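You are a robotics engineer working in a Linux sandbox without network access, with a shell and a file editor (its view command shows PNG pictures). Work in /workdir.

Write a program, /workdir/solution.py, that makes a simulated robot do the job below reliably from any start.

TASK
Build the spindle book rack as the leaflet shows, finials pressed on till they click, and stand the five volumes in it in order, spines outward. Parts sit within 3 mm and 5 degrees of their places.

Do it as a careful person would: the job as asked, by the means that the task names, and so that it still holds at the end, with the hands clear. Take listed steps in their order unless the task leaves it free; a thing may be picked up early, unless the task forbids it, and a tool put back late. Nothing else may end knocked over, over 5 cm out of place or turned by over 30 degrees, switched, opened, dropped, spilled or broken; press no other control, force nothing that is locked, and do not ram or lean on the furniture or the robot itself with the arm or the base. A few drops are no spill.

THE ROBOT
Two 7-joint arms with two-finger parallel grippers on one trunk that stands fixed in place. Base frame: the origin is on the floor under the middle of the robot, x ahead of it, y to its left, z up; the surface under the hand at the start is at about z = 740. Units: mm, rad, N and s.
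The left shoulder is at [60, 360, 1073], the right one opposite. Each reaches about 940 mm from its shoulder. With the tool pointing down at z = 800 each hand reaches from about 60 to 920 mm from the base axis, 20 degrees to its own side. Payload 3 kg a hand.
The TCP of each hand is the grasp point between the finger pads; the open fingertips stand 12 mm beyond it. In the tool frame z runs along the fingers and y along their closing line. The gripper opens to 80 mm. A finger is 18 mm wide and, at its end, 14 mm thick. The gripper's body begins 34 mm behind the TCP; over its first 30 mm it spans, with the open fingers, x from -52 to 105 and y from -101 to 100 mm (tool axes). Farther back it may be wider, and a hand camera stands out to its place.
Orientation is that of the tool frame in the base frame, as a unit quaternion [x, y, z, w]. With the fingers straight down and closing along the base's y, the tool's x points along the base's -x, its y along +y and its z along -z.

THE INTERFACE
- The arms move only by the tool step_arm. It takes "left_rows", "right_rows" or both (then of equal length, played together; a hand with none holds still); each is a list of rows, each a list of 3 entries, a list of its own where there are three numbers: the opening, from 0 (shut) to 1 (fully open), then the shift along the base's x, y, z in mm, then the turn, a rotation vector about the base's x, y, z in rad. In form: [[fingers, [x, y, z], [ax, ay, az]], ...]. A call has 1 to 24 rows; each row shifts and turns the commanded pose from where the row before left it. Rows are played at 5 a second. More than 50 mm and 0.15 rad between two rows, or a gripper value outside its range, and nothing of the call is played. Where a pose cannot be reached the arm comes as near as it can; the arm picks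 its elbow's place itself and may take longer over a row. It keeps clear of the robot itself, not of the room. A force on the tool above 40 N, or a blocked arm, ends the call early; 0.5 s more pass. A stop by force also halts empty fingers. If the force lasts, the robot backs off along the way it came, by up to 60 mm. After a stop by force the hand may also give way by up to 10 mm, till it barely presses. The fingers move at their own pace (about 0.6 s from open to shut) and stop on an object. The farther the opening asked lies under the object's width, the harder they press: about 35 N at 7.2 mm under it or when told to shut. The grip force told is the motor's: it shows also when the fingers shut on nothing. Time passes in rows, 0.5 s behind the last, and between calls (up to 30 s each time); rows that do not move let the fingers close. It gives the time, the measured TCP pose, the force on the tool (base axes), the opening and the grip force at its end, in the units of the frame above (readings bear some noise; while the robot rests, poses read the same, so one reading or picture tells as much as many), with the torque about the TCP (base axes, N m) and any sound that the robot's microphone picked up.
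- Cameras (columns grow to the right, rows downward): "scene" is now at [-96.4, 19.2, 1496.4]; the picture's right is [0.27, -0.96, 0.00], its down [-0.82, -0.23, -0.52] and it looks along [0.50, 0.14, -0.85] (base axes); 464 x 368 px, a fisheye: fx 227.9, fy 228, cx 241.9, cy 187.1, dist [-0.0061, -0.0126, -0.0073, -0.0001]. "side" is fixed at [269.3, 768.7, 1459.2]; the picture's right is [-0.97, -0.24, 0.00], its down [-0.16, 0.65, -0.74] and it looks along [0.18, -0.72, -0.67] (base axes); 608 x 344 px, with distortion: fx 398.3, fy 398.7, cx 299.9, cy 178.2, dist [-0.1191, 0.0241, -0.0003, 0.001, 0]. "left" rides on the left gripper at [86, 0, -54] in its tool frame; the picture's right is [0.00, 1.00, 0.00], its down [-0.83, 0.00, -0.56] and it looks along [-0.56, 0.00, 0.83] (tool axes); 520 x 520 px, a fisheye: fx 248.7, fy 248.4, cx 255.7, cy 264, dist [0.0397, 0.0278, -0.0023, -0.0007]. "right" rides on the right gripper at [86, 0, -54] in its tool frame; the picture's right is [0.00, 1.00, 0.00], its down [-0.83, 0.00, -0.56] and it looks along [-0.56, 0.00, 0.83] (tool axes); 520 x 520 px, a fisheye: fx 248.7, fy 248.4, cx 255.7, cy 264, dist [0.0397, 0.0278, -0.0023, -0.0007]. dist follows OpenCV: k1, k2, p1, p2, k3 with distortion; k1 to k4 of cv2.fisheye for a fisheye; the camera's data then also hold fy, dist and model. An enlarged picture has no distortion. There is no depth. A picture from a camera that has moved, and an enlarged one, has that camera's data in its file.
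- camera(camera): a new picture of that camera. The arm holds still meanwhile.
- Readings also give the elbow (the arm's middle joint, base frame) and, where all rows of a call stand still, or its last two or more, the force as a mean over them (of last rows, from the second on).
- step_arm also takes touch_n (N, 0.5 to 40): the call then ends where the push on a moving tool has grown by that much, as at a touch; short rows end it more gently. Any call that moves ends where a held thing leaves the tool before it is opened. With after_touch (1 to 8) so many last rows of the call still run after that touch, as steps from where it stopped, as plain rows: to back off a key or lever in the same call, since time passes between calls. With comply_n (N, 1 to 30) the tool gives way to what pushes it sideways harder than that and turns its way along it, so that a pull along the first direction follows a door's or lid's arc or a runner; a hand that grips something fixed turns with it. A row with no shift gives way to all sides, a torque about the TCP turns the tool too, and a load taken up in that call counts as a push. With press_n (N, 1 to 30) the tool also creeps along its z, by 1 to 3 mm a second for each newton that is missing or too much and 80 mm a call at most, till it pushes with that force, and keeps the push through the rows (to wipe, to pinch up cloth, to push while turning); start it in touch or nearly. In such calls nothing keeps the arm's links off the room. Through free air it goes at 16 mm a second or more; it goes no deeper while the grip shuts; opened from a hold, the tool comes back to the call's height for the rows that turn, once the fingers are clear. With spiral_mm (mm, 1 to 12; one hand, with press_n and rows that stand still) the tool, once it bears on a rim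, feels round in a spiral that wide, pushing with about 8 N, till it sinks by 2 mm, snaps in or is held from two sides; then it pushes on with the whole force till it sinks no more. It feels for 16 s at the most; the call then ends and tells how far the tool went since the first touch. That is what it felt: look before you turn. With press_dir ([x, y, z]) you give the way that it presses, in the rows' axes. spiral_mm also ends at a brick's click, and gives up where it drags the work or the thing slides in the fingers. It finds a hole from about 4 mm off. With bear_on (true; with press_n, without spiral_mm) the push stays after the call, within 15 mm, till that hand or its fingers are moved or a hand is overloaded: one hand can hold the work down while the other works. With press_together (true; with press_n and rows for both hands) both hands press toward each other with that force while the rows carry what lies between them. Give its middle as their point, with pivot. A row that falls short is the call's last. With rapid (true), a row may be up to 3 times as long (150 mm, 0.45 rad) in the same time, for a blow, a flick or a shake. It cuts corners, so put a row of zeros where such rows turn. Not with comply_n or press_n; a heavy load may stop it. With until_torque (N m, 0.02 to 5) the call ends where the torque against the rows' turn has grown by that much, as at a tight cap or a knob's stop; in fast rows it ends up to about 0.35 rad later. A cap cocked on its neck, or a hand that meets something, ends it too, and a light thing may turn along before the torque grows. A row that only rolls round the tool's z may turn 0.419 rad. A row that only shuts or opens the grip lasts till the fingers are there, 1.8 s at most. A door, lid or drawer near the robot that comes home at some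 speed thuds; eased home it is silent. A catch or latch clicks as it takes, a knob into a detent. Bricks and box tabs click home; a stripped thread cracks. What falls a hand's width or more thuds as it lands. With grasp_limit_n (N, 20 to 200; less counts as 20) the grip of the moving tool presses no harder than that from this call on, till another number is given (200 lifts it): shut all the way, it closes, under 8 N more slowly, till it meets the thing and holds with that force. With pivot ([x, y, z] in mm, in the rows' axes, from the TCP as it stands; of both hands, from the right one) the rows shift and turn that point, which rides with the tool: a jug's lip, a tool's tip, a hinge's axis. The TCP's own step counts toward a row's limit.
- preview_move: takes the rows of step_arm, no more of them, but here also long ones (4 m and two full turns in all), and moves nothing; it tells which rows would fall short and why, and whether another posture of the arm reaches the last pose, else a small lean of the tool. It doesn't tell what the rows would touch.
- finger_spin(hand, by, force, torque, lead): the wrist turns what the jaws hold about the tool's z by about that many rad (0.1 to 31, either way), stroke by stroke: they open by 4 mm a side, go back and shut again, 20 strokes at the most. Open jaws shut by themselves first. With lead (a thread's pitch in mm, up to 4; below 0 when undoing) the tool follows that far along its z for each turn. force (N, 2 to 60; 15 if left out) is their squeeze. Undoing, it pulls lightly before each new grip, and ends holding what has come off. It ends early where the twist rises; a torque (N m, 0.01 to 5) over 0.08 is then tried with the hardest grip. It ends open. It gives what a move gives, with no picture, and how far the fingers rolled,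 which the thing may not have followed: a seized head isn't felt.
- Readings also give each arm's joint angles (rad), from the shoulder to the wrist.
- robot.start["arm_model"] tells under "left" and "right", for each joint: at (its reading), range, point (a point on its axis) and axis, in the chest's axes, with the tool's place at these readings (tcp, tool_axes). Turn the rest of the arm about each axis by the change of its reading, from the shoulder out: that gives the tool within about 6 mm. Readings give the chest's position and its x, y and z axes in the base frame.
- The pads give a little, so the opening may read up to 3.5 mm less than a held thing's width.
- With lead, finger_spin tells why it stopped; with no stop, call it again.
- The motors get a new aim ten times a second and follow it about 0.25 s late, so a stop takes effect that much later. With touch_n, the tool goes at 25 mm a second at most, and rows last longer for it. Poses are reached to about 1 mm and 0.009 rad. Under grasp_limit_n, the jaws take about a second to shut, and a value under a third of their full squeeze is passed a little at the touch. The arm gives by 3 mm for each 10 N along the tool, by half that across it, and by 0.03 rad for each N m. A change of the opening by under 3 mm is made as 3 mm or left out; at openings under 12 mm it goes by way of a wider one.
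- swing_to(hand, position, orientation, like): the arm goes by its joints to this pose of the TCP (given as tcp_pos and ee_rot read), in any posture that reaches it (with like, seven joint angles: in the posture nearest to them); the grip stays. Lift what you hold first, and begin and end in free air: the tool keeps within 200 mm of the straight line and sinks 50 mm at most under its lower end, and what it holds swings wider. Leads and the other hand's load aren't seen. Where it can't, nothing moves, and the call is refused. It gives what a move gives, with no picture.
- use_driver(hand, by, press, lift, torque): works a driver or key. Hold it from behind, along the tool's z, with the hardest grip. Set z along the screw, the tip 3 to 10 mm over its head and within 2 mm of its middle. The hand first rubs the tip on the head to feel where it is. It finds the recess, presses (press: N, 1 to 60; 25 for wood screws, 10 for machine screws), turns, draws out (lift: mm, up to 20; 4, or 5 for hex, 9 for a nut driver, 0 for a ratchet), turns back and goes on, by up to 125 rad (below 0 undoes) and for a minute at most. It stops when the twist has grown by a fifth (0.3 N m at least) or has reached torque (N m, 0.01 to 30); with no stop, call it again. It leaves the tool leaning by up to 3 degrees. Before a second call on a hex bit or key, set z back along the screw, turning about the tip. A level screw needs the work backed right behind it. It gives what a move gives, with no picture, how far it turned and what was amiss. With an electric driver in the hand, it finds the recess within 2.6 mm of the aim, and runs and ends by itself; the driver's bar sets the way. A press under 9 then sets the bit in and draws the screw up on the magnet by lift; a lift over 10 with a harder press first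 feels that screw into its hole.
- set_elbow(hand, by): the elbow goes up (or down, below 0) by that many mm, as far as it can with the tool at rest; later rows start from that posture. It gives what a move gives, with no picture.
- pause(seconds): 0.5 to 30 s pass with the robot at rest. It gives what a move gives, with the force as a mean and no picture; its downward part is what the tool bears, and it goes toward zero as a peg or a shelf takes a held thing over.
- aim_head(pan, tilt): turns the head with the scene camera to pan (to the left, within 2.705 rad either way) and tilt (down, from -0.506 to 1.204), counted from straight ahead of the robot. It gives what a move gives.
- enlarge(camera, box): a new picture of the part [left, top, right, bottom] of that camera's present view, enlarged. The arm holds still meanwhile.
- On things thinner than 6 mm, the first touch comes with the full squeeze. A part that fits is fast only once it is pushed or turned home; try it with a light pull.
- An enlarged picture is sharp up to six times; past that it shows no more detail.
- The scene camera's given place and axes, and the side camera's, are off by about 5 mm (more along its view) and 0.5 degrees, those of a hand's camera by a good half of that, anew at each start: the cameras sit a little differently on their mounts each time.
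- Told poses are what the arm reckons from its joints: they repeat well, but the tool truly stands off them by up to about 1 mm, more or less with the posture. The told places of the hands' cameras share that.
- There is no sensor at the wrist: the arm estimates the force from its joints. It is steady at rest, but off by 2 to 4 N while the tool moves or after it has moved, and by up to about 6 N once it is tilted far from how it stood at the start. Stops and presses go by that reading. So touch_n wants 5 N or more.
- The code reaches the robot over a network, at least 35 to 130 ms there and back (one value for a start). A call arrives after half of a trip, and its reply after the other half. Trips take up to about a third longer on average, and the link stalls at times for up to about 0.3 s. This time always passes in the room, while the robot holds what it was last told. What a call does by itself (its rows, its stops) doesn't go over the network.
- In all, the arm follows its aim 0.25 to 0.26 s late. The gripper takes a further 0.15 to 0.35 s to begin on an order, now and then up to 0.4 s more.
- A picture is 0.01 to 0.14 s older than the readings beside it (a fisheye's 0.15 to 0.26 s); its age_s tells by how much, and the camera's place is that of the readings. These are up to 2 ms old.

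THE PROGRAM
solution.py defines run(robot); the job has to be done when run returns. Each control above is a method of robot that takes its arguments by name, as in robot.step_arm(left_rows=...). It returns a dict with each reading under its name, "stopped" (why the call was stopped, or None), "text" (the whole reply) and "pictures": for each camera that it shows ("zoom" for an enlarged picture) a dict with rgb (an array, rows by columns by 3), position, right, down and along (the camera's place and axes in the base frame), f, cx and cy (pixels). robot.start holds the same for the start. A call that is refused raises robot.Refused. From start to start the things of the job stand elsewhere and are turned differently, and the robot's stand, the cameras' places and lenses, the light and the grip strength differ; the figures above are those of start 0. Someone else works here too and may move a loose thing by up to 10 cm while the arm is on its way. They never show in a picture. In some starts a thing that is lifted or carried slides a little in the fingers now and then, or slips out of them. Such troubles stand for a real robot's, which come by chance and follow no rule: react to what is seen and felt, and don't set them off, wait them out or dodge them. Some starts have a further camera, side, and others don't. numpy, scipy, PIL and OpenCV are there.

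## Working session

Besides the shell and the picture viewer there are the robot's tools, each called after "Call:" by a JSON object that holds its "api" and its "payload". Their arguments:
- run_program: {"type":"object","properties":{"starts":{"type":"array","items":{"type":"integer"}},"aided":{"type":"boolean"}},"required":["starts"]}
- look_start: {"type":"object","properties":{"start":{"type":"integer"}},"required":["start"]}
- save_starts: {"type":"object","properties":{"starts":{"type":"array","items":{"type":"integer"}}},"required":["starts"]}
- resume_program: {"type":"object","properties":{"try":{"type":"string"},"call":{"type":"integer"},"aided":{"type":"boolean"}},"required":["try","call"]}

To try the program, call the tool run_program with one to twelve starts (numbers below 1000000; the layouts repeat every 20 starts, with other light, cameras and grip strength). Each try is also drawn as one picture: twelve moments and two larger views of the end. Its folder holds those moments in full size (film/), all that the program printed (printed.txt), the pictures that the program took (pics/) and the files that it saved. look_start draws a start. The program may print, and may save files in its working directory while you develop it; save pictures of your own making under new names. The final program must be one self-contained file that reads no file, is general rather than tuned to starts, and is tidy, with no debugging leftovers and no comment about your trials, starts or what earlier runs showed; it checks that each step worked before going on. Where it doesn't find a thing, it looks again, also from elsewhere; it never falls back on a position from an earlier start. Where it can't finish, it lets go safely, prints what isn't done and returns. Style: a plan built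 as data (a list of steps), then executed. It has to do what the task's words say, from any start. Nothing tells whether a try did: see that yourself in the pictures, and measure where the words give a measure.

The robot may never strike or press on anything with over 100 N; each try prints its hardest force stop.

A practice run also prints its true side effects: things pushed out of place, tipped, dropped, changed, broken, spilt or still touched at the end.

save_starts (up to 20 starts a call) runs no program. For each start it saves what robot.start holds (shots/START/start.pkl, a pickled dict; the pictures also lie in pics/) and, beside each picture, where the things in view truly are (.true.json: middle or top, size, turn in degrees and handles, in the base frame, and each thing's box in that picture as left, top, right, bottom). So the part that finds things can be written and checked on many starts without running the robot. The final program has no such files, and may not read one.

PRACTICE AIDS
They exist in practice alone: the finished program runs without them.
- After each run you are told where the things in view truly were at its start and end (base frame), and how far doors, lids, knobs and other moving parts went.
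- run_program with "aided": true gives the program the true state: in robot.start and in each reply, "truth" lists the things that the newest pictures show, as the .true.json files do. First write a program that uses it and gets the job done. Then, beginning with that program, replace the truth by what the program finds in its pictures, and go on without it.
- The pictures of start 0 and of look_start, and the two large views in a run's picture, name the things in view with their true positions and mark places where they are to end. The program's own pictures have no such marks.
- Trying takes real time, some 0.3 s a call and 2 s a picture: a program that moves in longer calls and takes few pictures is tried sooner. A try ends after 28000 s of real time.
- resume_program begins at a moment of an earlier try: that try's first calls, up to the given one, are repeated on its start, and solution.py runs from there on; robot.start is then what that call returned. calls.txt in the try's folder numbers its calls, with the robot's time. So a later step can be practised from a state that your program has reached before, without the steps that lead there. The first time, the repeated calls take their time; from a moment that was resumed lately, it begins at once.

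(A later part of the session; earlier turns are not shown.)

```bash
cd /workdir; cat dev/src/40_arm.py dev/src/45_hand.py
```

```text
# ---------------------------------------------------------------- the arms

PALM = Boxes.spanning(
    (-20, 20, -101, 101, -112, -34),
    (-52, 32, -18, 18, -100, -46),
    (30, 84, -6, 6, -102, -68),
    (-45, 45, -97, 97, -160, -112),
) + Boxes([shift(92, 0, -68) @ turn(Y, -34)], [(12.5, 17, 12.5)])

FINGER = (Boxes.spanning((-9, 9, 0, 14.5, -7, 12), (-10.5, 10.5, 12, 27.5, -34, -23))
          + Boxes([shift(0, 16.4, -18.4) @ turn(X, 38)], [(10, 5.5, 10.2)]))

PARKED_ARM = Boxes.spanning((-80, 80, -80, 80, 700, 1000), (-115, 115, -140, 140, 980, 1170),
                            (-115, 480, -104, 104, 1000, 1550))  # with the room that the robot keeps round its shoulder


def fingers(gap):
    return FINGER.at(shift(y=gap / 2)) + FINGER.at(turn(Z, 180) @ shift(y=gap / 2))


class Kinematics:
    """The joints of one arm, for finding out beforehand which poses it can take."""

    def __init__(self, model, chest):
        self.zero = np.array(model["at"])
        self.low, self.high = np.array(model["range"]).T
        self.points = np.array(model["point"]) + chest
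        self.axes = unit(np.array(model["axis"]))
        self.twists = np.zeros((7, 4, 4))
        self.twists[:, :3, :3] = np.cross(np.eye(3), self.axes[:, None])
        self.twists[:, :3, 3] = np.cross(self.points, self.axes)
        self.tool = frame(np.array(model["tcp"]) + chest,
                          Rotation.from_matrix(np.array(model["tool_axes"]).T).as_matrix())
        self.shoulder = self.points[0]
        self.rest = np.array([0.0, 0.3, 0.0, 1.9, 0.0, 0.94, 0.0])
        self.side = float(np.sign(self.shoulder[1]))
        self.mid_yaw = self.side * np.degrees(self.low[6] + self.high[6]) / 2  # the middle of the wrist's range

    def forward(self, angles):
        """Tool poses, and a point on and the direction of each joint's axis."""
        turns = (angles - self.zero).T[..., None, None]
        twists = self.twists[:, None]
        joints = np.eye(4) + np.sin(turns) * twists + (1 - np.cos(turns)) * (twists @ twists)
        links = np.stack(list(itertools.accumulate(joints, np.matmul)), 1)
        points = (links[..., :3, :3] @ self.points[..., None])[..., 0] + links[..., :3, 3]
        return links[:, -1] @ self.tool, points, (links[..., :3, :3] @ self.axes[..., None])[..., 0]

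    def split(self, poses):
        """Each pose's bearing from the shoulder, its yaw within the wrist's range, and its lean."""
        offset = poses[..., :3, 3] - self.shoulder
        bearing = np.degrees(np.arctan2(offset[..., 1], offset[..., 0]))
        upright = poses[..., :3, :3] @ DOWN[:3, :3].T
        yaw = np.degrees(np.arctan2(upright[..., 1, 0] - upright[..., 0, 1], upright[..., 0, 0] + upright[..., 1, 1]))
        yaw = bearing + self.mid_yaw + wrap(yaw - bearing - self.mid_yaw)
        return bearing, yaw, rotvec(spin(np.multiply.outer(-np.radians(yaw), Z)) @ upright)

    def solve(self, poses):
        """Joint angles with the elbow up, and how far they stay from their limits (under 0: out of reach)."""
        poses = np.reshape(poses, (-1, 4, 4))
        bearing, yaw, _ = self.split(poses)
        angles = np.tile(self.rest, (len(poses), 1))
        angles[:, 0] = -self.side * np.radians(bearing)
        angles[:, 6] = self.side * np.radians(yaw - bearing)
        weights = np.array([1, 1, 0.35, 1, 1, 1, 1])
        for step in range(30):
            tool, points, axes = self.forward(angles)
            error = np.concatenate([(poses[:, :3, 3] - tool[:, :3, 3]) / 300,
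                                    np.cross(tool[:, :3, :3], poses[:, :3, :3], axis=1).sum(2) / 2], 1)
            jacobian = np.concatenate([np.cross(axes, tool[:, None, :3, 3] - points) / 300, axes], 2).swapaxes(1, 2)
            pull = np.zeros_like(angles)
            if step < 20:
                pull[:, 2], pull[:, 4] = -0.4 * angles[:, 2], -0.08 * angles[:, 4]
            weighted = jacobian * weights
            system = weighted @ jacobian.swapaxes(1, 2) + 0.002 * np.eye(6)
            wanted = np.linalg.solve(system, error[..., None] - jacobian @ pull[..., None])
            change = pull + (weighted.swapaxes(1, 2) @ wanted)[..., 0]
            change *= np.minimum(1, 0.4 / np.maximum(np.abs(change).max(1, keepdims=True), 1e-9))
            angles = np.clip(angles + change, self.low, self.high)
            angles[:, 3] = np.maximum(angles[:, 3], 0.62)
        spare = np.minimum(angles - self.low, self.high - angles)
        spare[:, 3] = np.minimum(spare[:, 3], angles[:, 3] - 0.62)
        spare[:, 6] = np.minimum(spare[:, 6], (175 - np.abs(yaw - bearing - self.mid_yaw)) / 30)
        return angles, np.where(length(error) < 0.005, spare.min(1), -1.0)

    def link_gaps(self, angles, obstacles):
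        """The least gap between the arm's links, taken as balls, and the obstacles."""
        tool, points, axes = self.forward(angles)
        elbow, wrist, back = points[:, 3], points[:, 5], -tool[:, :3, 2]
        balls = [(tool[:, :3, 3] + 185 * back, 52), (tool[:, :3, 3] + 225 * back, 52), (wrist, 62),
                 (wrist + 60 * axes[:, 5], 55), (wrist - 60 * axes[:, 5], 55)]
        balls += [(wrist + share * (elbow - wrist), 85) for share in (0.25, 0.5, 0.75, 1.0)]
        return np.min([obstacles.distances(centre).min(1, initial=999) - radius for centre, radius in balls], 0)

    def between(self, start, goal, step=25.0):
        """Poses from start (left out) to goal. The wrist goes straight but for a bend round the shoulder."""
        wrist = shift(z=-207)
        _, yaws, leans = self.split(np.array([start, goal]))
        if np.ptp(yaws) > 335:  # they lie to either side of the end of the range
            yaws[1] = yaws[0] + wrap(yaws[1] - yaws[0])
        points = np.linspace(where(start @ wrist), where(goal @ wrist), 100) - self.shoulder
        radii = length(points[:, :2])
        points[:, :2] *= np.maximum(1, min(370, radii[0], radii[-1]) / radii)[:, None]
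        walked = np.cumsum(length(np.diff(points, axis=0, prepend=points[:1])) + 1e-6)
        yawing, leaning = np.radians(yaws[1] - yaws[0]), length(leans[1] - leans[0])
        count = int(max(walked[-1] + 230 * leaning, 280 * np.hypot(yawing, leaning)) / step) + 1
        return [flat(*[np.interp(share * walked[-1], walked, values) for values in (points + self.shoulder).T],
                     yaws[0] + share * (yaws[1] - yaws[0]))
                @ frame(rotation=spin(leans[0] + share * (leans[1] - leans[0]))) @ DOWN @ inverse(wrist)
                for share in np.arange(1, count + 1) / count]


class Trouble(Exception):
    """A step did not go as planned."""


class Cramped(Trouble):
    """There is no room for a step."""


class Hand:
    """One arm with its gripper and camera."""

    def __init__(self, robot, name):
        self.robot, self.name = robot, name
        self.kinematics = Kinematics(robot.start["arm_model"][name], np.array(robot.start["chest position"]))
        self.side = self.kinematics.side
        self.home = pointing((160, 720 * self.side, 1020), 75 * self.side)
        self.other_arm = PARKED_ARM.at(flat(60, -360 * self.side, 0, -60 * self.side))
        self.read(robot.start)
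        self.opening = min(self.gap, 80.0)
        self.lens = robot.start["pictures"][name]
        self.mount = inverse(self.pose) @ camera_pose(self.lens)  # the camera's pose in the tool's frame
        self.clicks = 0  # how many it has heard
        self.setbacks = []  # tool poses at which it came to grief, each with how much to shun it
        self.clearance = 2.0  # the least gap to other things that a plan may leave
        self.load = None  # the thing in the jaws
        self.held = None  # its pose in the tool's frame
        self.knocked = False  # whether it has met something since it was taken
        self.width = 0.0  # of what the jaws were last shut on
        self.source = None  # the way back to where it was taken

    def read(self, reply):
        self.reply = reply
        self.pose = frame(reply[self.name + "_tcp_pos"], Rotation.from_quat(reply[self.name + "_ee_rot"]).as_matrix())
        self.gap = reply[self.name + "_finger_gap"]
        self.angles = np.array(reply[self.name + "_joint angles"])

    def rows(self, poses):
        """The rows that lead through these poses, counted from where the tool truly is."""
        return {self.name + "_rows": [
            [self.opening / 80, (where(b) - where(a)).tolist(), rotvec(b[:3, :3] @ a[:3, :3].T).tolist()]
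            for a, b in zip([self.pose, *poses], poses)]}

    def reaches(self, *legs):
        """Whether the robot itself expects to get through these legs of poses."""
        every = sum(map(len, legs)) // (25 - len(legs)) + 1
        some = [pose for leg in legs for pose in leg[::-every][::-1]]
        return "fall short" not in self.robot.preview_move(**self.rows(some))["text"]

    def play(self, poses, **options):
        """Goes through the poses, one a row. Gives the reason for a stop, if there was one."""
        start = self.pose
        for first in range(0, len(poses), 24):
            some = poses[first:first + 24]
            self.read(self.robot.step_arm(**self.rows(some), **options))
            self.clicks += any(sound in str(self.reply.get("heard")) for sound in ("snap", "click"))
            if self.dropped():
                raise Trouble(f"the {self.load.part} slipped out of the jaws")
            if self.reply["stopped"]:
                self.knocked = True
                return self.reply["stopped"]
            if "out of reach" in self.reply["text"] and distance(self.pose, some[-1]) + angle(self.pose, some[-1]) > 4:
                self.retrace([start, *poses[:first + len(some)]])
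                self.give_up(poses[-1], f"the {self.name} arm does not reach that far")
        return None

    def retrace(self, poses):
        """Goes some way back along these poses, from the one at which the arm got stuck."""
        stuck = np.argmin([distance(self.pose, pose) + angle(self.pose, pose) for pose in poses])
        back = poses[max(stuck - 1, 0)::-1]
        self.read(self.robot.step_arm(**self.rows((self.kinematics.between(self.pose, back[0]) + back[1:])[:24])))

    def give_up(self, pose, reason, cost=np.inf):
        self.setbacks.append((pose, cost))
        raise Trouble(reason)

    def line(self, goal, step=25.0, **options):
        return self.play(self.kinematics.between(self.pose, goal, step) + [goal], **options)

    def feel_to(self, goal, step, force, slack):
        """Goes toward goal until a touch, and gives whether it got within slack of it."""
        return not self.line(goal, step, touch_n=force) or distance(self.pose, goal) < slack

    def rise(self, by, step=15.0):
        return self.line(shift(z=by) @ self.pose, step)

    def set_fingers(self, opening, **options):
        self.opening = float(np.clip(opening, 0, 80))
        self.play([self.pose], **options)

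    def settle(self):
        self.read(self.robot.pause(seconds=0.5))

    def posture(self):
        """The joint angles that the planning counts on for the present pose."""
        return self.kinematics.solve(self.pose)[0][0]

    def strays(self):
        return abs(self.angles - self.posture())[2] > 0.5

    def lift_elbow(self):
        self.read(self.robot.set_elbow(hand=self.name, by=400))

    def swing_back(self):
        """Takes the posture that is counted on; meanwhile the tool leaves its place a little."""
        with contextlib.suppress(self.robot.Refused):
            self.read(self.robot.swing_to(hand=self.name, position=where(self.pose).tolist(),
                                          like=self.posture().tolist(), orientation=self.reply[self.name + "_ee_rot"]))

    def body(self):
        """The room that the hand takes, with its load, in the tool's frame."""
        body = PALM + fingers(max(self.gap, self.opening))
        return body + self.load.kind.shape.boxes.at(self.held) if self.load else body

    def upright_at(self, position):
        """A pose at or near this position that points down as steeply as the arm's reach allows."""
        poses = np.array([pointing(position + ahead * X, 0, tilt)
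                          for ahead in (0, 40, -40, 80, -80, 160, -160) for tilt in (0, -10, -20, -30)])
        return poses[np.argmax(self.kinematics.solve(poses)[1] > 0.15)]

    def framing(self, pose, points):
        """The pose, drawn toward the camera's side as far as it takes for these points to show."""
        poses = [shift(*far * unit(pose[:3, 0] * (1, 1, 0))) @ pose for far in range(0, 81, 20)]
        rows = [pixels(self.lens, apply(inverse(pose @ self.mount), points))[:, 1].min() for pose in poses]
        return poses[np.argmax(np.greater(rows, 20))]

    def look(self, points=None):
        """A new view, enlarged to these points if there are any. It also shows how the load sits."""
        self.settle()  # pictures lag
        if points is None:
            picture = self.robot.camera(camera=self.name)["pictures"][self.name]
        else:
            spots = pixels(self.lens, apply(inverse(self.pose @ self.mount), points))
            size = self.lens["rgb"].shape[1::-1]
            middle, half = (spots.max(0) + spots.min(0)) / 2, np.maximum(np.ptp(spots, axis=0) / 2, 40)
            low = np.clip(middle - half, 0, np.subtract(size, 80))
            box = [*low, *np.clip(middle + half, low + 80, size)]
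            picture = self.robot.enlarge(camera=self.name, box=[float(v) for v in box])["pictures"]["zoom"]
        view = View(picture, self.pose, self.mount, (PALM[:1].grown(-1) + fingers(self.gap).grown(0.5)).at(self.pose))
        if self.load:
            self.measure_load(view)
            view.blinds += self.load.kind.shape.boxes.grown(1).at(self.load.pose)
        return view

    def load_pose(self):
        return self.pose @ self.held

    def dropped(self):
        return self.load and self.gap < self.width / 2

    def measure_load(self, view):
        """Finds how the load sits in the jaws: it may have slid along them and turned about their closing line."""
        if self.load.kind.shape is FINIAL:
            self.measure_finial(view)
        else:
            self.measure_part(view)
        self.load.pose = self.load_pose()

    def measure_finial(self, view):
        ball = self.load_pose() @ BALL
        if view.enlarged and view.covers(apply(ball, [(0, -9, -9), (0, 9, -9)])).all():
            found = refit(FINIAL.at(inverse(BALL)), ball, [view], (3, 0.7, 2, 2.5, 6, 0),
                          [turn(Y, swing) for swing in (0, -15, 15)])
            change = inverse(ball) @ found.pose
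            change[0, 3] *= abs(change[0, 3] - 1) > 3  # only its size tells how far it is from the camera, and not well
            if found.support > SEEN:
                self.held = self.held @ BALL @ change @ inverse(BALL)

    def measure_part(self, view):
        """Left to itself a part only slides straight down; it takes a knock to shift it otherwise or to turn it."""
        down = unit(-self.pose[2, :3] * (1, 0, 1))
        slide = self.pose @ frame(rotation=np.array([np.cross(Y, down), Y, down]).T)
        held = inverse(slide) @ self.load_pose()
        starts = [shift(z=far) for far in (0, 6, 12, 18)] + [turn(Y, swing) for swing in (-6, 6) if self.knocked]
        spread = (1.5, 0.3, 2.5, 0, 2, 0) if self.knocked else (0, 0.3, 2.5, 0, 0, 0)
        found = refit(self.load.kind.shape.at(held), slide, [view], spread, starts)
        if found.support > GLIMPSED and abs(apply(inverse(slide), where(found.pose))[1]) < 1.5:
            self.held = inverse(self.pose) @ found.pose @ held
```

```bash
cd /workdir; sed -n 40,62p runs/081_start419/log.txt | cut -c1-200; sed -n '190,201p' runs/081_start419/calls.txt | cut -c1-400; sed -n 1,330p dev/src/60_job.py
```

```text
  -> True  
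#182 make_room
 #182 roomy_pose
  -> (497.1,35.9,740.0|-90.0)  (5s)
 #182 draw_rack (497.1,35.9,740.0|-90.0)
   #184 lift_elbow right (467.3,36.4,1019.1|179.9) q [0.1, 0.1, 0.7] -> [0.1, 0.1, 0.7] plan [0.8, 0.1, 0.0] 0.0
   #187 swing_back right (467.3,36.4,1019.1|179.9) q [0.1, 0.1, 0.7] -> [0.7, 0.1, 0.0] plan [0.8, 0.1, 0.0] 0.6
  #190 watch_rack right
   re_rack @192 s0.84 d[-0.1, 0.1, -0.8] r[0.0, 0.0, -0.2] T[-0.2, 1.0, 1.6] y0 t0
   -> True  
   #198 step_arm {} STOP stopped in row 2 (right hand): the force on the tool passed its limit at 40 N (the readings are from after the stop); the commanded pose is now the measured one SOUND None 
  #199 watch_rack right
   re_rack @201 s0.86 d[0.2, -2.3, -1.0] r[0.0, 0.0, -0.7] T[0.3, 1.2, 1.8] y-0 t0
   -> True  
 #201 roomy_pose
  -> (502.7,35.8,739.0|-90.8)  (4s)
#201 install divider 1
 #201 grasp divider(453.6,-146.9,746.0|105.7) Way[right c7.4 [454.0, -147.0, 812.0] yaw16 lean[0.0, 15.0] rel0.0]
  resting @207 s0.87 d[0.1, 0.1, -0.0] r[0.0, 0.0, 0.0]
  -> None gap11.6 
 #211 bring right divider 1
  #215 watch_rack right
   load @217 s0.61 d[-0.1, -0.0, 0.8] r[-0.0, -0.0, -0.0] T[-1.1, 0.2, -0.5] y1 t0
190 304.4 s step_arm
191 305.4 s pause
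192 305.5 s camera
193 305.6 s preview_move
194 307.6 s step_arm
195 312.8 s step_arm
196 314.7 s step_arm
197 317.4 s step_arm
198 318.5 s step_arm
199 320.6 s step_arm
200 321.7 s pause
201 321.8 s camera
# ---------------------------------------------------------------- doing the job

TRIES = 16


class Job:
    def __init__(self, robot):
        self.robot = robot
        self.hands = [Hand(robot, "right"), Hand(robot, "left")]
        self.world = World()

    # ------------------------------------------------------------ moving

    def straighten(self, hand):
        """Brings an arm whose elbow has strayed back into its usual posture, as far as there is room for that."""
        if hand.strays():
            hand.lift_elbow()
        if hand.strays():
            body, obstacles = hand.body(), self.world.obstacles(hand.load)
            up = shift(z=max(0.0, CLEAR_HEIGHTS[1] - body.lowest(hand.pose)))
            swing = up @ hand.kinematics.forward(np.linspace(hand.angles, hand.posture(), 12))[0]
            if body.gaps(swing, obstacles).min() > 30 and hand.reaches([up @ hand.pose]):
                hand.line(up @ hand.pose)
                hand.swing_back()

    def move(self, hand, goal):
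        """Brings the hand to goal by a free way."""
        for legs in routes(self.world, hand, goal):
            if len(legs) == 1 or hand.reaches(*legs):
                break
        else:
            hand.give_up(goal, f"the {hand.name} hand finds no free way")
        stopped = (hand.play([pose for leg in legs[:-1] for pose in leg + leg[-1:]])
                   or distance(hand.pose, goal) + angle(hand.pose, goal) > 3 and not hand.feel_to(goal, 20, 12, 3))
        if stopped:
            hand.give_up(goal, f"the {hand.name} hand was stopped on its way", 5)

    def park(self, hand):
        if distance(hand.pose, hand.home) > 20:
            self.straighten(hand)
            self.move(hand, hand.home)
            self.straighten(hand)

    def travel(self, hand, goal):
        """Brings the hand to goal, with the other one out of its way."""
        self.park(self.hands[hand is self.hands[0]])
        self.straighten(hand)
        self.move(hand, goal)

    def look_from(self, hand, x, y, z):
        self.travel(hand, hand.upright_at((x, y, z)))
        return hand.look()

    # ------------------------------------------------------------ looking round

    def find_base(self):
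        hand = self.hands[0]
        for x, y in ((400, -40), (520, 60), (400, 200), (520, -200)):
            found = find_rack(self.world, [self.look_from(hand, x, y, 1080)], WHOLE_TABLE, 2.5)
            if found.support > SEEN:
                self.world.rack = found.pose
                return
        raise Trouble("the base is not to be seen")

    def calibrate(self, hand):
        x, y, _ = where(self.world.rack)
        station = hand.upright_at((min(x - 60, 620), y, 980))
        base_views, finger_views = [], []
        for roll, opening in ((0, 80), (80, 24), (160, 52)):
            hand.set_fingers(opening)
            self.travel(hand, station @ turn(Z, hand.side * roll))
            base_views.append(hand.look(BASE.boxes.grown(15).at(self.world.rack).corners()))
            finger_views.append((hand.look(fingers(hand.gap)[::3].grown(8).at(hand.pose).corners()), hand.gap))
        found = calibrate_camera(hand, self.world.rack, base_views, finger_views)
        if found.support < 0.65:
            raise Trouble(f"the {hand.name} camera could not be calibrated")
        self.world.rack = found.pose

    def tour(self, hand):
        """Views of the hand's side of the table."""
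        x, y, _ = where(self.world.rack)
        hand.set_fingers(80)
        stations = ([(-20, 20), (-130, 90), (-10, 260), (-240, 150)] if hand.side > 0 else
                    [(-20, -20), (-130, -90), (-10, -250), (-20, -440), (-200, -420), (-240, -150)])
        return [self.look_from(hand, x + dx, y + dy, 1000) for dx, dy in stations]

    def survey(self):
        world = self.world = World()
        self.find_base()
        tours = []
        for hand in self.hands:
            self.calibrate(hand)
            tours.append(self.tour(hand))
        right, left = tours
        for part in ("divider", "spindle"):
            world.things += [Thing(part, pose) for pose in find_holder(world, right, part)]
        world.things += name_volumes(world, left, find_holder(world, left, "volume"), table_tint(world, left))
        find_backdrop(world, right[:3] + left[:2])
        find_missing(world, right + left)
        find_spots(world, right + left, table_tint(world, right + left))

    def look_round(self):
        """Checks all that is known of the loose parts, and looks for those that are missing."""
        world = self.world
        views = [view for hand in self.hands for view in self.tour(hand)]
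        for thing in world.lying():
            found = fit(thing.kind.shape, thing.pose, views, (1.5, 1.5, 1.5, 1, 1, 1), world.screens(thing))
            if found.support < GLIMPSED:
                world.lose(thing)
        find_missing(world, views)

    def views_of(self, boxes):
        """Enlarged views of what lies in these boxes, from several sides."""
        x, y, _ = boxes.middle()
        hand, views = self.hands[bool(y > self.world.rack[1, 3])], []
        hand.set_fingers(80)
        for dx, dy in ((-60, 0), (30, -110), (90, 0), (30, 110)):
            with contextlib.suppress(Trouble):
                self.travel(hand, hand.upright_at((min(x + dx, self.world.leaflet[0, 3] - 70), y + dy, 1010)))
                views.append(hand.look(boxes.corners()))
        if len(views) < 2:
            raise Trouble("the hand does not get a view")
        return views

    def examine_rails(self):
        """Finds out which way round each loose short rail lies."""
        for thing in self.world.loose("short rail"):
            if not thing.examined:
                found = match_short_rail(thing.pose, self.views_of(thing.boxes.grown(12)), self.world.screens(thing))
                self.confirm(thing, found)
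                thing.examined = True

    def confirm(self, thing, found):
        """Takes a thing to lie as it was found, unless it is not to be seen there."""
        unmoved = distance(found.pose, thing.pose) < 2.5
        if found.support < (GLIMPSED if unmoved or self.world.over_rack(thing) else SEEN):
            self.world.lose(thing)
            raise Trouble(f"the {thing.part} is not where it was")
        thing.pose = found.pose

    def search(self, lost, reach):
        """Looks for a lost part within reach of where it was, and makes sure of it from close by."""
        world, shape = self.world, lost.kind.shape
        low, high = around(shift(*lost.boxes.middle()), reach)
        views = self.views_of(Boxes.spanning((low[0], high[0], low[1], high[1], TABLE, TABLE + 90)))
        for thing in world.loose():
            if world.lodged(thing) and length(thing.boxes.middle()[:2] - lost.boxes.middle()[:2]) < 120:
                find_leaning(world, views, thing)
        for match in find_fallen(world, views, lost.kind, (low, high))[:3]:
            if match.support > 0.3:
                close = self.views_of(shape.boxes.grown(12).at(match.pose))
                found = best(match_fallen(shape, match.pose @ guise, close, world.screens(), doubt)
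                             for guise in lost.kind.guises() for doubt in (0.3, 1))
                new = not world.knows(lost.kind, found.pose)
                if new and found.support > GLIMPSED and world.holds_up(shape.boxes, found, 4):
                    return world.add(lost.part, levelled(shape, found.pose))

    def recover(self, count):
        """Gets the hands clear after a trouble, and finds out how things stand."""
        world = self.world
        for hand in self.hands:
            hand.settle()
            if hand.dropped():
                hand.load.pose = hand.load_pose()
                world.lose(hand.load)
                hand.load = None
            if not hand.load and hand.opening == 0:
                hand.set_fingers(hand.gap + Grip.play)
            if hand.body().gaps(hand.pose, world.obstacles(hand.load))[0] < 10:
                hand.rise(LOOK_RISE)
        if len(world.spots) and not any(hand.load for hand in self.hands):
            with contextlib.suppress(Trouble):
                self.travel(self.hands[0], self.hands[0].upright_at((*where(world.rack)[:2] - (70, 0), 1020)))
                self.watch_rack(self.hands[0])
            for thing in world.lost[::-1]:
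                if world.missing(thing.part):
                    self.search(thing, 110 + 40 * (count % 3))
            if any(map(world.missing, KINDS)):
                self.look_round()
            world.lost = [thing for thing in world.lost if world.missing(thing.part)]

    def attempt(self, step, *arguments):
        """Does a step of the plan; after a trouble it takes stock and tries again, content with less and less room."""
        urgency = 0
        for hand in self.hands:
            hand.setbacks.clear()
        for count in range(TRIES):
            for hand in self.hands:
                hand.clearance = np.interp(urgency, (2, 6), (2, -1))
            try:
                if count:
                    self.recover(count - 1)
                return step(self, *arguments)
            except (Trouble, self.robot.Refused) as trouble:
                urgency += 3 if isinstance(trouble, Cramped) else 1
                if count == TRIES - 1:
                    raise

    # ------------------------------------------------------------ taking and leaving

    def sight(self, hand, thing):
        """Measures a thing from close by."""
        shape, screens = thing.kind.shape, self.world.screens(thing)
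        views = [hand.look(thing.boxes.grown(12).corners())]
        if shape is FINIAL and thing.pose[2, 2] < 0.7:
            self.confirm(thing, match_finial(thing.pose, views, screens))
        else:
            self.confirm(thing, match_resting(shape, levelled(shape, thing.pose), views, screens))

    def approach(self, thing, way, opening):
        """Brings the hand close over a thing, and gives the way's tool pose for where the thing is then seen."""
        hand, planned = way.hand, thing.pose
        hand.set_fingers(opening)
        if thing.kind.shape is LONG_RAIL:
            self.travel(hand, hand.framing(above(way.tool, 2 * LOOK_RISE), thing.boxes.corners()))
            self.sight(hand, thing)
            self.move(hand, above(way.tool, 2 * LOOK_RISE))
        else:
            self.travel(hand, above(way.tool, LOOK_RISE))
            self.sight(hand, thing)
        tool = thing.pose @ inverse(planned) @ way.tool
        if distance(tool, way.tool) > 5 or angle(tool, way.tool) > 12:
            raise Trouble(f"the {thing.part} lies otherwise than it did")
        hand.line(above(tool, 25))
        return tool

    def grasp(self, thing, way):
        """Shuts the jaws on a thing where it stands."""
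        hand, thing.pose = way.hand, way.target
        tool = self.approach(thing, way, way.grip.width + way.grip.play)
        if not hand.feel_to(tool, 8, 8, 4 - hand.clearance):
            hand.give_up(tool, f"the fingers met something on their way to the {thing.part}", 3)
        hand.width = way.grip.width
        hand.set_fingers(0)
        if not -3.5 < hand.gap - hand.width < 2:
            self.world.lose(thing)
            hand.give_up(tool, f"the jaws missed the {thing.part}", 3)

    def take(self, thing, way):
        hand = way.hand
        self.grasp(thing, way)
        miss = inverse(hand.pose) @ thing.pose @ way.grip.pose
        miss = frame(where(miss) * (1, 0, 1), spin(rotvec(miss[:3, :3]) * Y))  # the jaws square the rest
        hand.load, hand.held, hand.knocked = thing, miss @ inverse(way.grip.pose), False
        hand.source = Way(0.0, hand, tool=hand.pose, target=thing.pose)
        if hand.line(above(hand.pose, 25), 8):
            raise Trouble(f"the {thing.part} did not come along")

    def let_go(self, hand):
        thing = hand.load
        thing.pose, hand.load = hand.load_pose(), None
        hand.set_fingers(hand.width + LEAVE_PLAY)
        hand.rise(max(LOOK_RISE, thing.boxes.corners()[:, 2].max() + 10 - fingers(hand.gap).lowest(hand.pose)))
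        return thing

    def set_down(self, way):
        hand = way.hand
        self.travel(hand, shift(z=25) @ way.tool)
        hand.look()
        hand.line(shift(z=-1) @ way.target @ inverse(hand.held), 4, touch_n=6)
        thing = self.let_go(hand)
        thing.pose = way.target
        self.sight(hand, thing)

    def relocate(self, thing, take, leave):
        self.take(thing, take)
        self.set_down(leave)

    def empty_hands(self):
        for hand in self.hands:
            if hand.load:
                self.set_down(hand.source)

    # ------------------------------------------------------------ the rack

    def measure_rack(self, views, about=np.eye(4), enough=0.33):
        """Fits the rack to the views, most closely at the pose about in its own frame; gives whether it is there."""
        world = self.world
        firm = [seat for seat in SEATS if seat not in VOLUME_SEATS]
        start = shift(z=TABLE - world.rack[2, 3]) @ world.rack @ about
        found = fit(world.rack_shape(firm).at(inverse(about)), start, views, (2, 2, 0.6, 0, 0, 0.8),
                    world.screens(BASE, *map(world.seated, firm)))
        if found.support > enough:
            world.move_rack(found.pose @ inverse(about))
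        return found.support > enough

    def watch_rack(self, hand):
        """Looks whether the rack stands where it stood, and else for where it has gone."""
        world, before = self.world, self.world.rack
        views = [hand.look()]
        if not self.measure_rack(views, enough=SEEN):
            found = find_rack(world, views, around(before, 130))
            for dx, dy in ((-130, 0), (-40, 100), (-40, -100)):
                if found.support < (GLIMPSED if distance(found.pose, before) < 5 else SEEN):
                    views.append(self.look_from(hand, *where(before)[:2] + (dx, dy), 1080))
                    found = find_rack(world, views, around(before, 130))
            if found.support < GLIMPSED:
                raise Trouble("the rack is not to be seen")
            if distance(found.pose, before) + angle(found.pose, before) > 6:
                world.move_rack(found.pose)
            self.measure_rack(views)
        return len(views) == 1 and distance(before, world.rack) < 5 and angle(before, world.rack) < 2

    def draw_rack(self, goal):
        world = self.world
        way = way_to_draw(world, self.hands, goal)
        if way.cost == np.inf:
            raise Cramped("there is no room for the fingers behind the base")
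        hand, hook = way.hand, inverse(world.rack) @ way.tool
        hand.set_fingers(80)
        self.travel(hand, shift(z=100) @ way.tool)
        if not self.watch_rack(hand):
            raise Trouble("the rack is not where it was")
        self.move(hand, shift(z=25) @ world.rack @ hook)
        if not hand.feel_to(world.rack @ hook, 5, 8, 4):
            raise Trouble("the fingers met something behind the base")
        tools = rack_path(world.rack, shift(-HOOK_PLAY - 6) @ goal) @ hook
        hand.play(list(tools), touch_n=35)
        world.move_rack(shift(HOOK_PLAY + 5) @ flat(*where(hand.pose @ inverse(hook))[:2], TABLE, heading(goal)))
        hand.line(shift(HOOK_PLAY + 2) @ hand.pose)
        hand.rise(100)
        self.watch_rack(hand)

    def push(self, thing, way):
        """Pushes a thing over the table with the fingers behind it."""
        hand, motion = way.hand, way.target @ inverse(thing.pose)
        tool = self.approach(thing, way, way.grip.width)
        if not hand.feel_to(tool, 3, 6, 2.5):
            hand.give_up(tool, f"the fingers did not get behind the {thing.part}", 3)
        start = hand.pose
```

```bash
cd /workdir; sed -n 330,490p dev/src/60_job.py; grep -n "HOOK_PLAY" dev/src/*.py
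```

```text
        start = hand.pose
        hand.line(motion @ start, 8, touch_n=15)
        thing.pose = shift(*where(hand.pose)[:2] - where(start)[:2]) @ thing.pose
        hand.rise(LOOK_RISE)
        self.sight(hand, thing)

    def roll(self, thing, way):
        """Rolls a rail onto its next face: a fingertip bears on its edge and follows it down as the foot slips back."""
        hand, edge, height = way.hand, inverse(thing.pose) @ way.target, way.target[2, 3] - TABLE
        tool = self.approach(thing, way, way.grip.width)
        if not hand.feel_to(tool, 3, 6, 2.5):
            hand.give_up(tool, f"the finger did not get onto the {thing.part}", 3)
        pivot = thing.pose @ edge @ shift(z=-height)
        arc = np.array([apply(pivot @ turn(Y, swing), (-ROLL_HOLD, 0, height)) for swing in (0, 0, *range(0, 71, 7))])
        hand.play([shift(*point - arc[0] - 3 * Z) @ tool for point in arc], touch_n=20)
        thing.pose = pivot @ shift(-8) @ turn(Y, 90) @ inverse(pivot) @ thing.pose
        hand.rise(LOOK_RISE + 10)
        self.sight(hand, thing)

    def tip(self, thing):
        """Tips a divider in its holder away from one that has fallen against it; gives whether that was done."""
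        way = way_to_tip(self.world, self.hands, thing)
        if way.cost == np.inf:
            return False
        hand, drag = way.hand, 76 * (way.target - thing.pose)[:2, 2]
        tool = self.approach(thing, way, 0)
        if not hand.feel_to(tool, 3, 6, 2.5):
            hand.give_up(tool, "the fingers did not get onto the divider", 3)
        hand.play([shift(*share * drag, -2.5) @ tool for share in (0, *np.linspace(0, 1, 7))], touch_n=20)
        hand.rise(LOOK_RISE)
        thing.pose = way.target
        find_leaning(self.world, self.views_of(thing.boxes.grown(12)), thing)
        return True

    def stir(self, thing):
        """When nothing else has helped, pushes a fallen thing some way, each time another, for it to lie otherwise."""
        standing = thing.boxes.corners()[:, 2].max() > TABLE + 60 and thing.pose[2, 2] > 0.9
        if self.hands[0].clearance < 0 and not standing:
            way = way_to_push(self.world, self.hands, thing, anyhow=True)
            if way.cost < np.inf:
                way.hand.setbacks.append((way.tool, 12))
                self.push(thing, way)

    def right(self, thing):
        """Gets a rolled rail a face nearer to its foot; gives whether that was done."""
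        if way_to_roll(self.world, self.hands, thing).cost == np.inf:
            take, leave = way_to_lay(self.world, self.hands, thing)
            if take.cost < np.inf:
                self.relocate(thing, take, leave)
        way = way_to_roll(self.world, self.hands, thing)
        if way.cost < np.inf:
            self.roll(thing, way)
        return way.cost < np.inf

    def put_within_reach(self, thing, later, seat):
        """Moves a thing such that, in the later world, it can be taken to this seat; gives whether that was done."""
        world = self.world
        if thing.rolled:
            return self.right(thing)
        if not world.lodged(thing) and not can_take(world, self.hands, thing):
            way = way_to_push(world, self.hands, thing)
            if way.cost < np.inf:
                self.push(thing, way)
        take, leave = detour(world, later, self.hands, thing, seat)
        if take.cost < np.inf:
            self.relocate(thing, take, leave)
        return take.cost < np.inf

    def clear(self, goal):
        """Moves the loose parts that the rack will run into on its way to goal, or hide there."""
        world = self.world
        for thing in 2 * world.lying():
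            seat = first_seat(world, thing)
            later = world.before(seat, goal, thing)
            in_path = BASE.boxes.gaps(rack_path(world.rack, goal), thing.boxes).min() < 10
            now, then = (take_costs(some, self.hands, thing, [thing.pose])[0] for some in (world, later))
            if in_path or then >= max(8, now + 2):
                self.put_within_reach(thing, later, seat)

    def make_room(self):
        """Sees to it that the hands will have room at every seat and every loose part."""
        self.empty_hands()
        self.examine_rails()
        for _ in range(4):
            goal = roomy_pose(self.world, self.hands)
            self.clear(goal)
            if distance(goal, self.world.rack) < 1:
                return
            self.draw_rack(goal)

    # ------------------------------------------------------------ fitting the parts

    def fetch(self, seat):
        """Takes a part for this seat, first of all one that lies on the rack, and gives the hand that holds it."""
        world = self.world
        self.examine_rails()
        things = [thing for thing in world.loose(seat.part) if world.over_rack(thing)]
        if not things and not shortlist(lambda hand: ways_to_seat(world, hand, seat), self.hands):
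            self.make_room()
        things = things or world.loose(seat.part)
        if not things:
            raise Trouble(f"no {seat.part} is to be seen")
        for _ in range(5):
            way, thing = min(((direct_way(world, self.hands, thing, seat), thing) for thing in things),
                             key=lambda pair: pair[0].cost + world.place_in_line(pair[1]))
            if way.cost < np.inf:
                self.take(thing, way)
                return way.hand
            if not (any(self.put_within_reach(thing, world, seat) for thing in things) or any(map(self.tip, things))):
                break
        rack = world.rack
        with contextlib.suppress(Cramped):
            if any(thing in world.lying() for thing in things):
                self.make_room()
        for thing in things if distance(rack, world.rack) < 5 else ():
            self.stir(thing)
            if 0.1 < thing.pose[2, 2] < 0.99:  # what leans may have slid down since it was seen
                world.lose(thing)
        raise Cramped(f"the {seat.part} cannot be got at")

    def bring(self, hand, seat):
        """Carries the load to above its seat, and gives the way to let it down."""
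        world, thing = self.world, hand.load
        for _ in range(3):
            way = cheapest(ways_to_seat(world, hand, seat, thing, [Grip(inverse(hand.held), hand.width)]))
            if way.cost == np.inf:
                self.empty_hands()
                raise Cramped(f"there is no room for the hand at the {seat.name}")
            way.target = inverse(world.rack) @ way.target
            height = max(CLEAR_HEIGHTS[seat in VOLUME_SEATS] - hand.body().lowest(way.tool), thing.kind.mouth + 25)
            self.travel(hand, shift(z=height) @ way.tool)
            if self.watch_rack(hand):
                return way
        raise Trouble("the rack does not stay in its place")

    def over(self, hand, way, height):
        """The tool's pose that holds the load that far over its seat."""
        return shift(z=height) @ self.world.rack @ way.target @ inverse(hand.held)

    def misplacement(self, hand, way):
        """The load's pose, counted from its seat."""
        return inverse(self.world.rack @ way.target) @ hand.load_pose()

    def look_at_mouth(self, hand, way):
        kind = hand.load.kind
        return hand.look(kind.shape.boxes.grown(14).at(self.world.rack @ way.target @ shift(z=kind.mouth)).corners())

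    def measure_pin(self, views, seat):
        """Shifts the rack to where the views show the pin of this finial's seat; gives whether they do."""
        world = self.world
        found = fit(PIN, world.rack @ seat.pose, views, (2.5, 2.5, 1, 0, 0, 0))
        if found.support > GLIMPSED:
            world.move_rack(found.pose @ inverse(seat.pose))
        return found.support > GLIMPSED

    def aim(self, hand, seat, way):
        """Brings the load squarely over the mouth of its seat."""
        world, mouth = self.world, hand.load.kind.mouth
        self.move(hand, self.over(hand, way, mouth + 16))
        sides = []
        if seat in RAIL_SEATS + FINIAL_SEATS:
dev/src/55_plan.py:5:HOOK_PLAY = 3.0
dev/src/55_plan.py:223:    for depth, play in ((13, HOOK_PLAY), (10, 2), (7, 1.5), (4, 1)):
dev/src/60_job.py:317:        tools = rack_path(world.rack, shift(-HOOK_PLAY - 6) @ goal) @ hook
dev/src/60_job.py:319:        world.move_rack(shift(HOOK_PLAY + 5) @ flat(*where(hand.pose @ inverse(hook))[:2], TABLE, heading(goal)))
dev/src/60_job.py:320:        hand.line(shift(HOOK_PLAY + 2) @ hand.pose)
```

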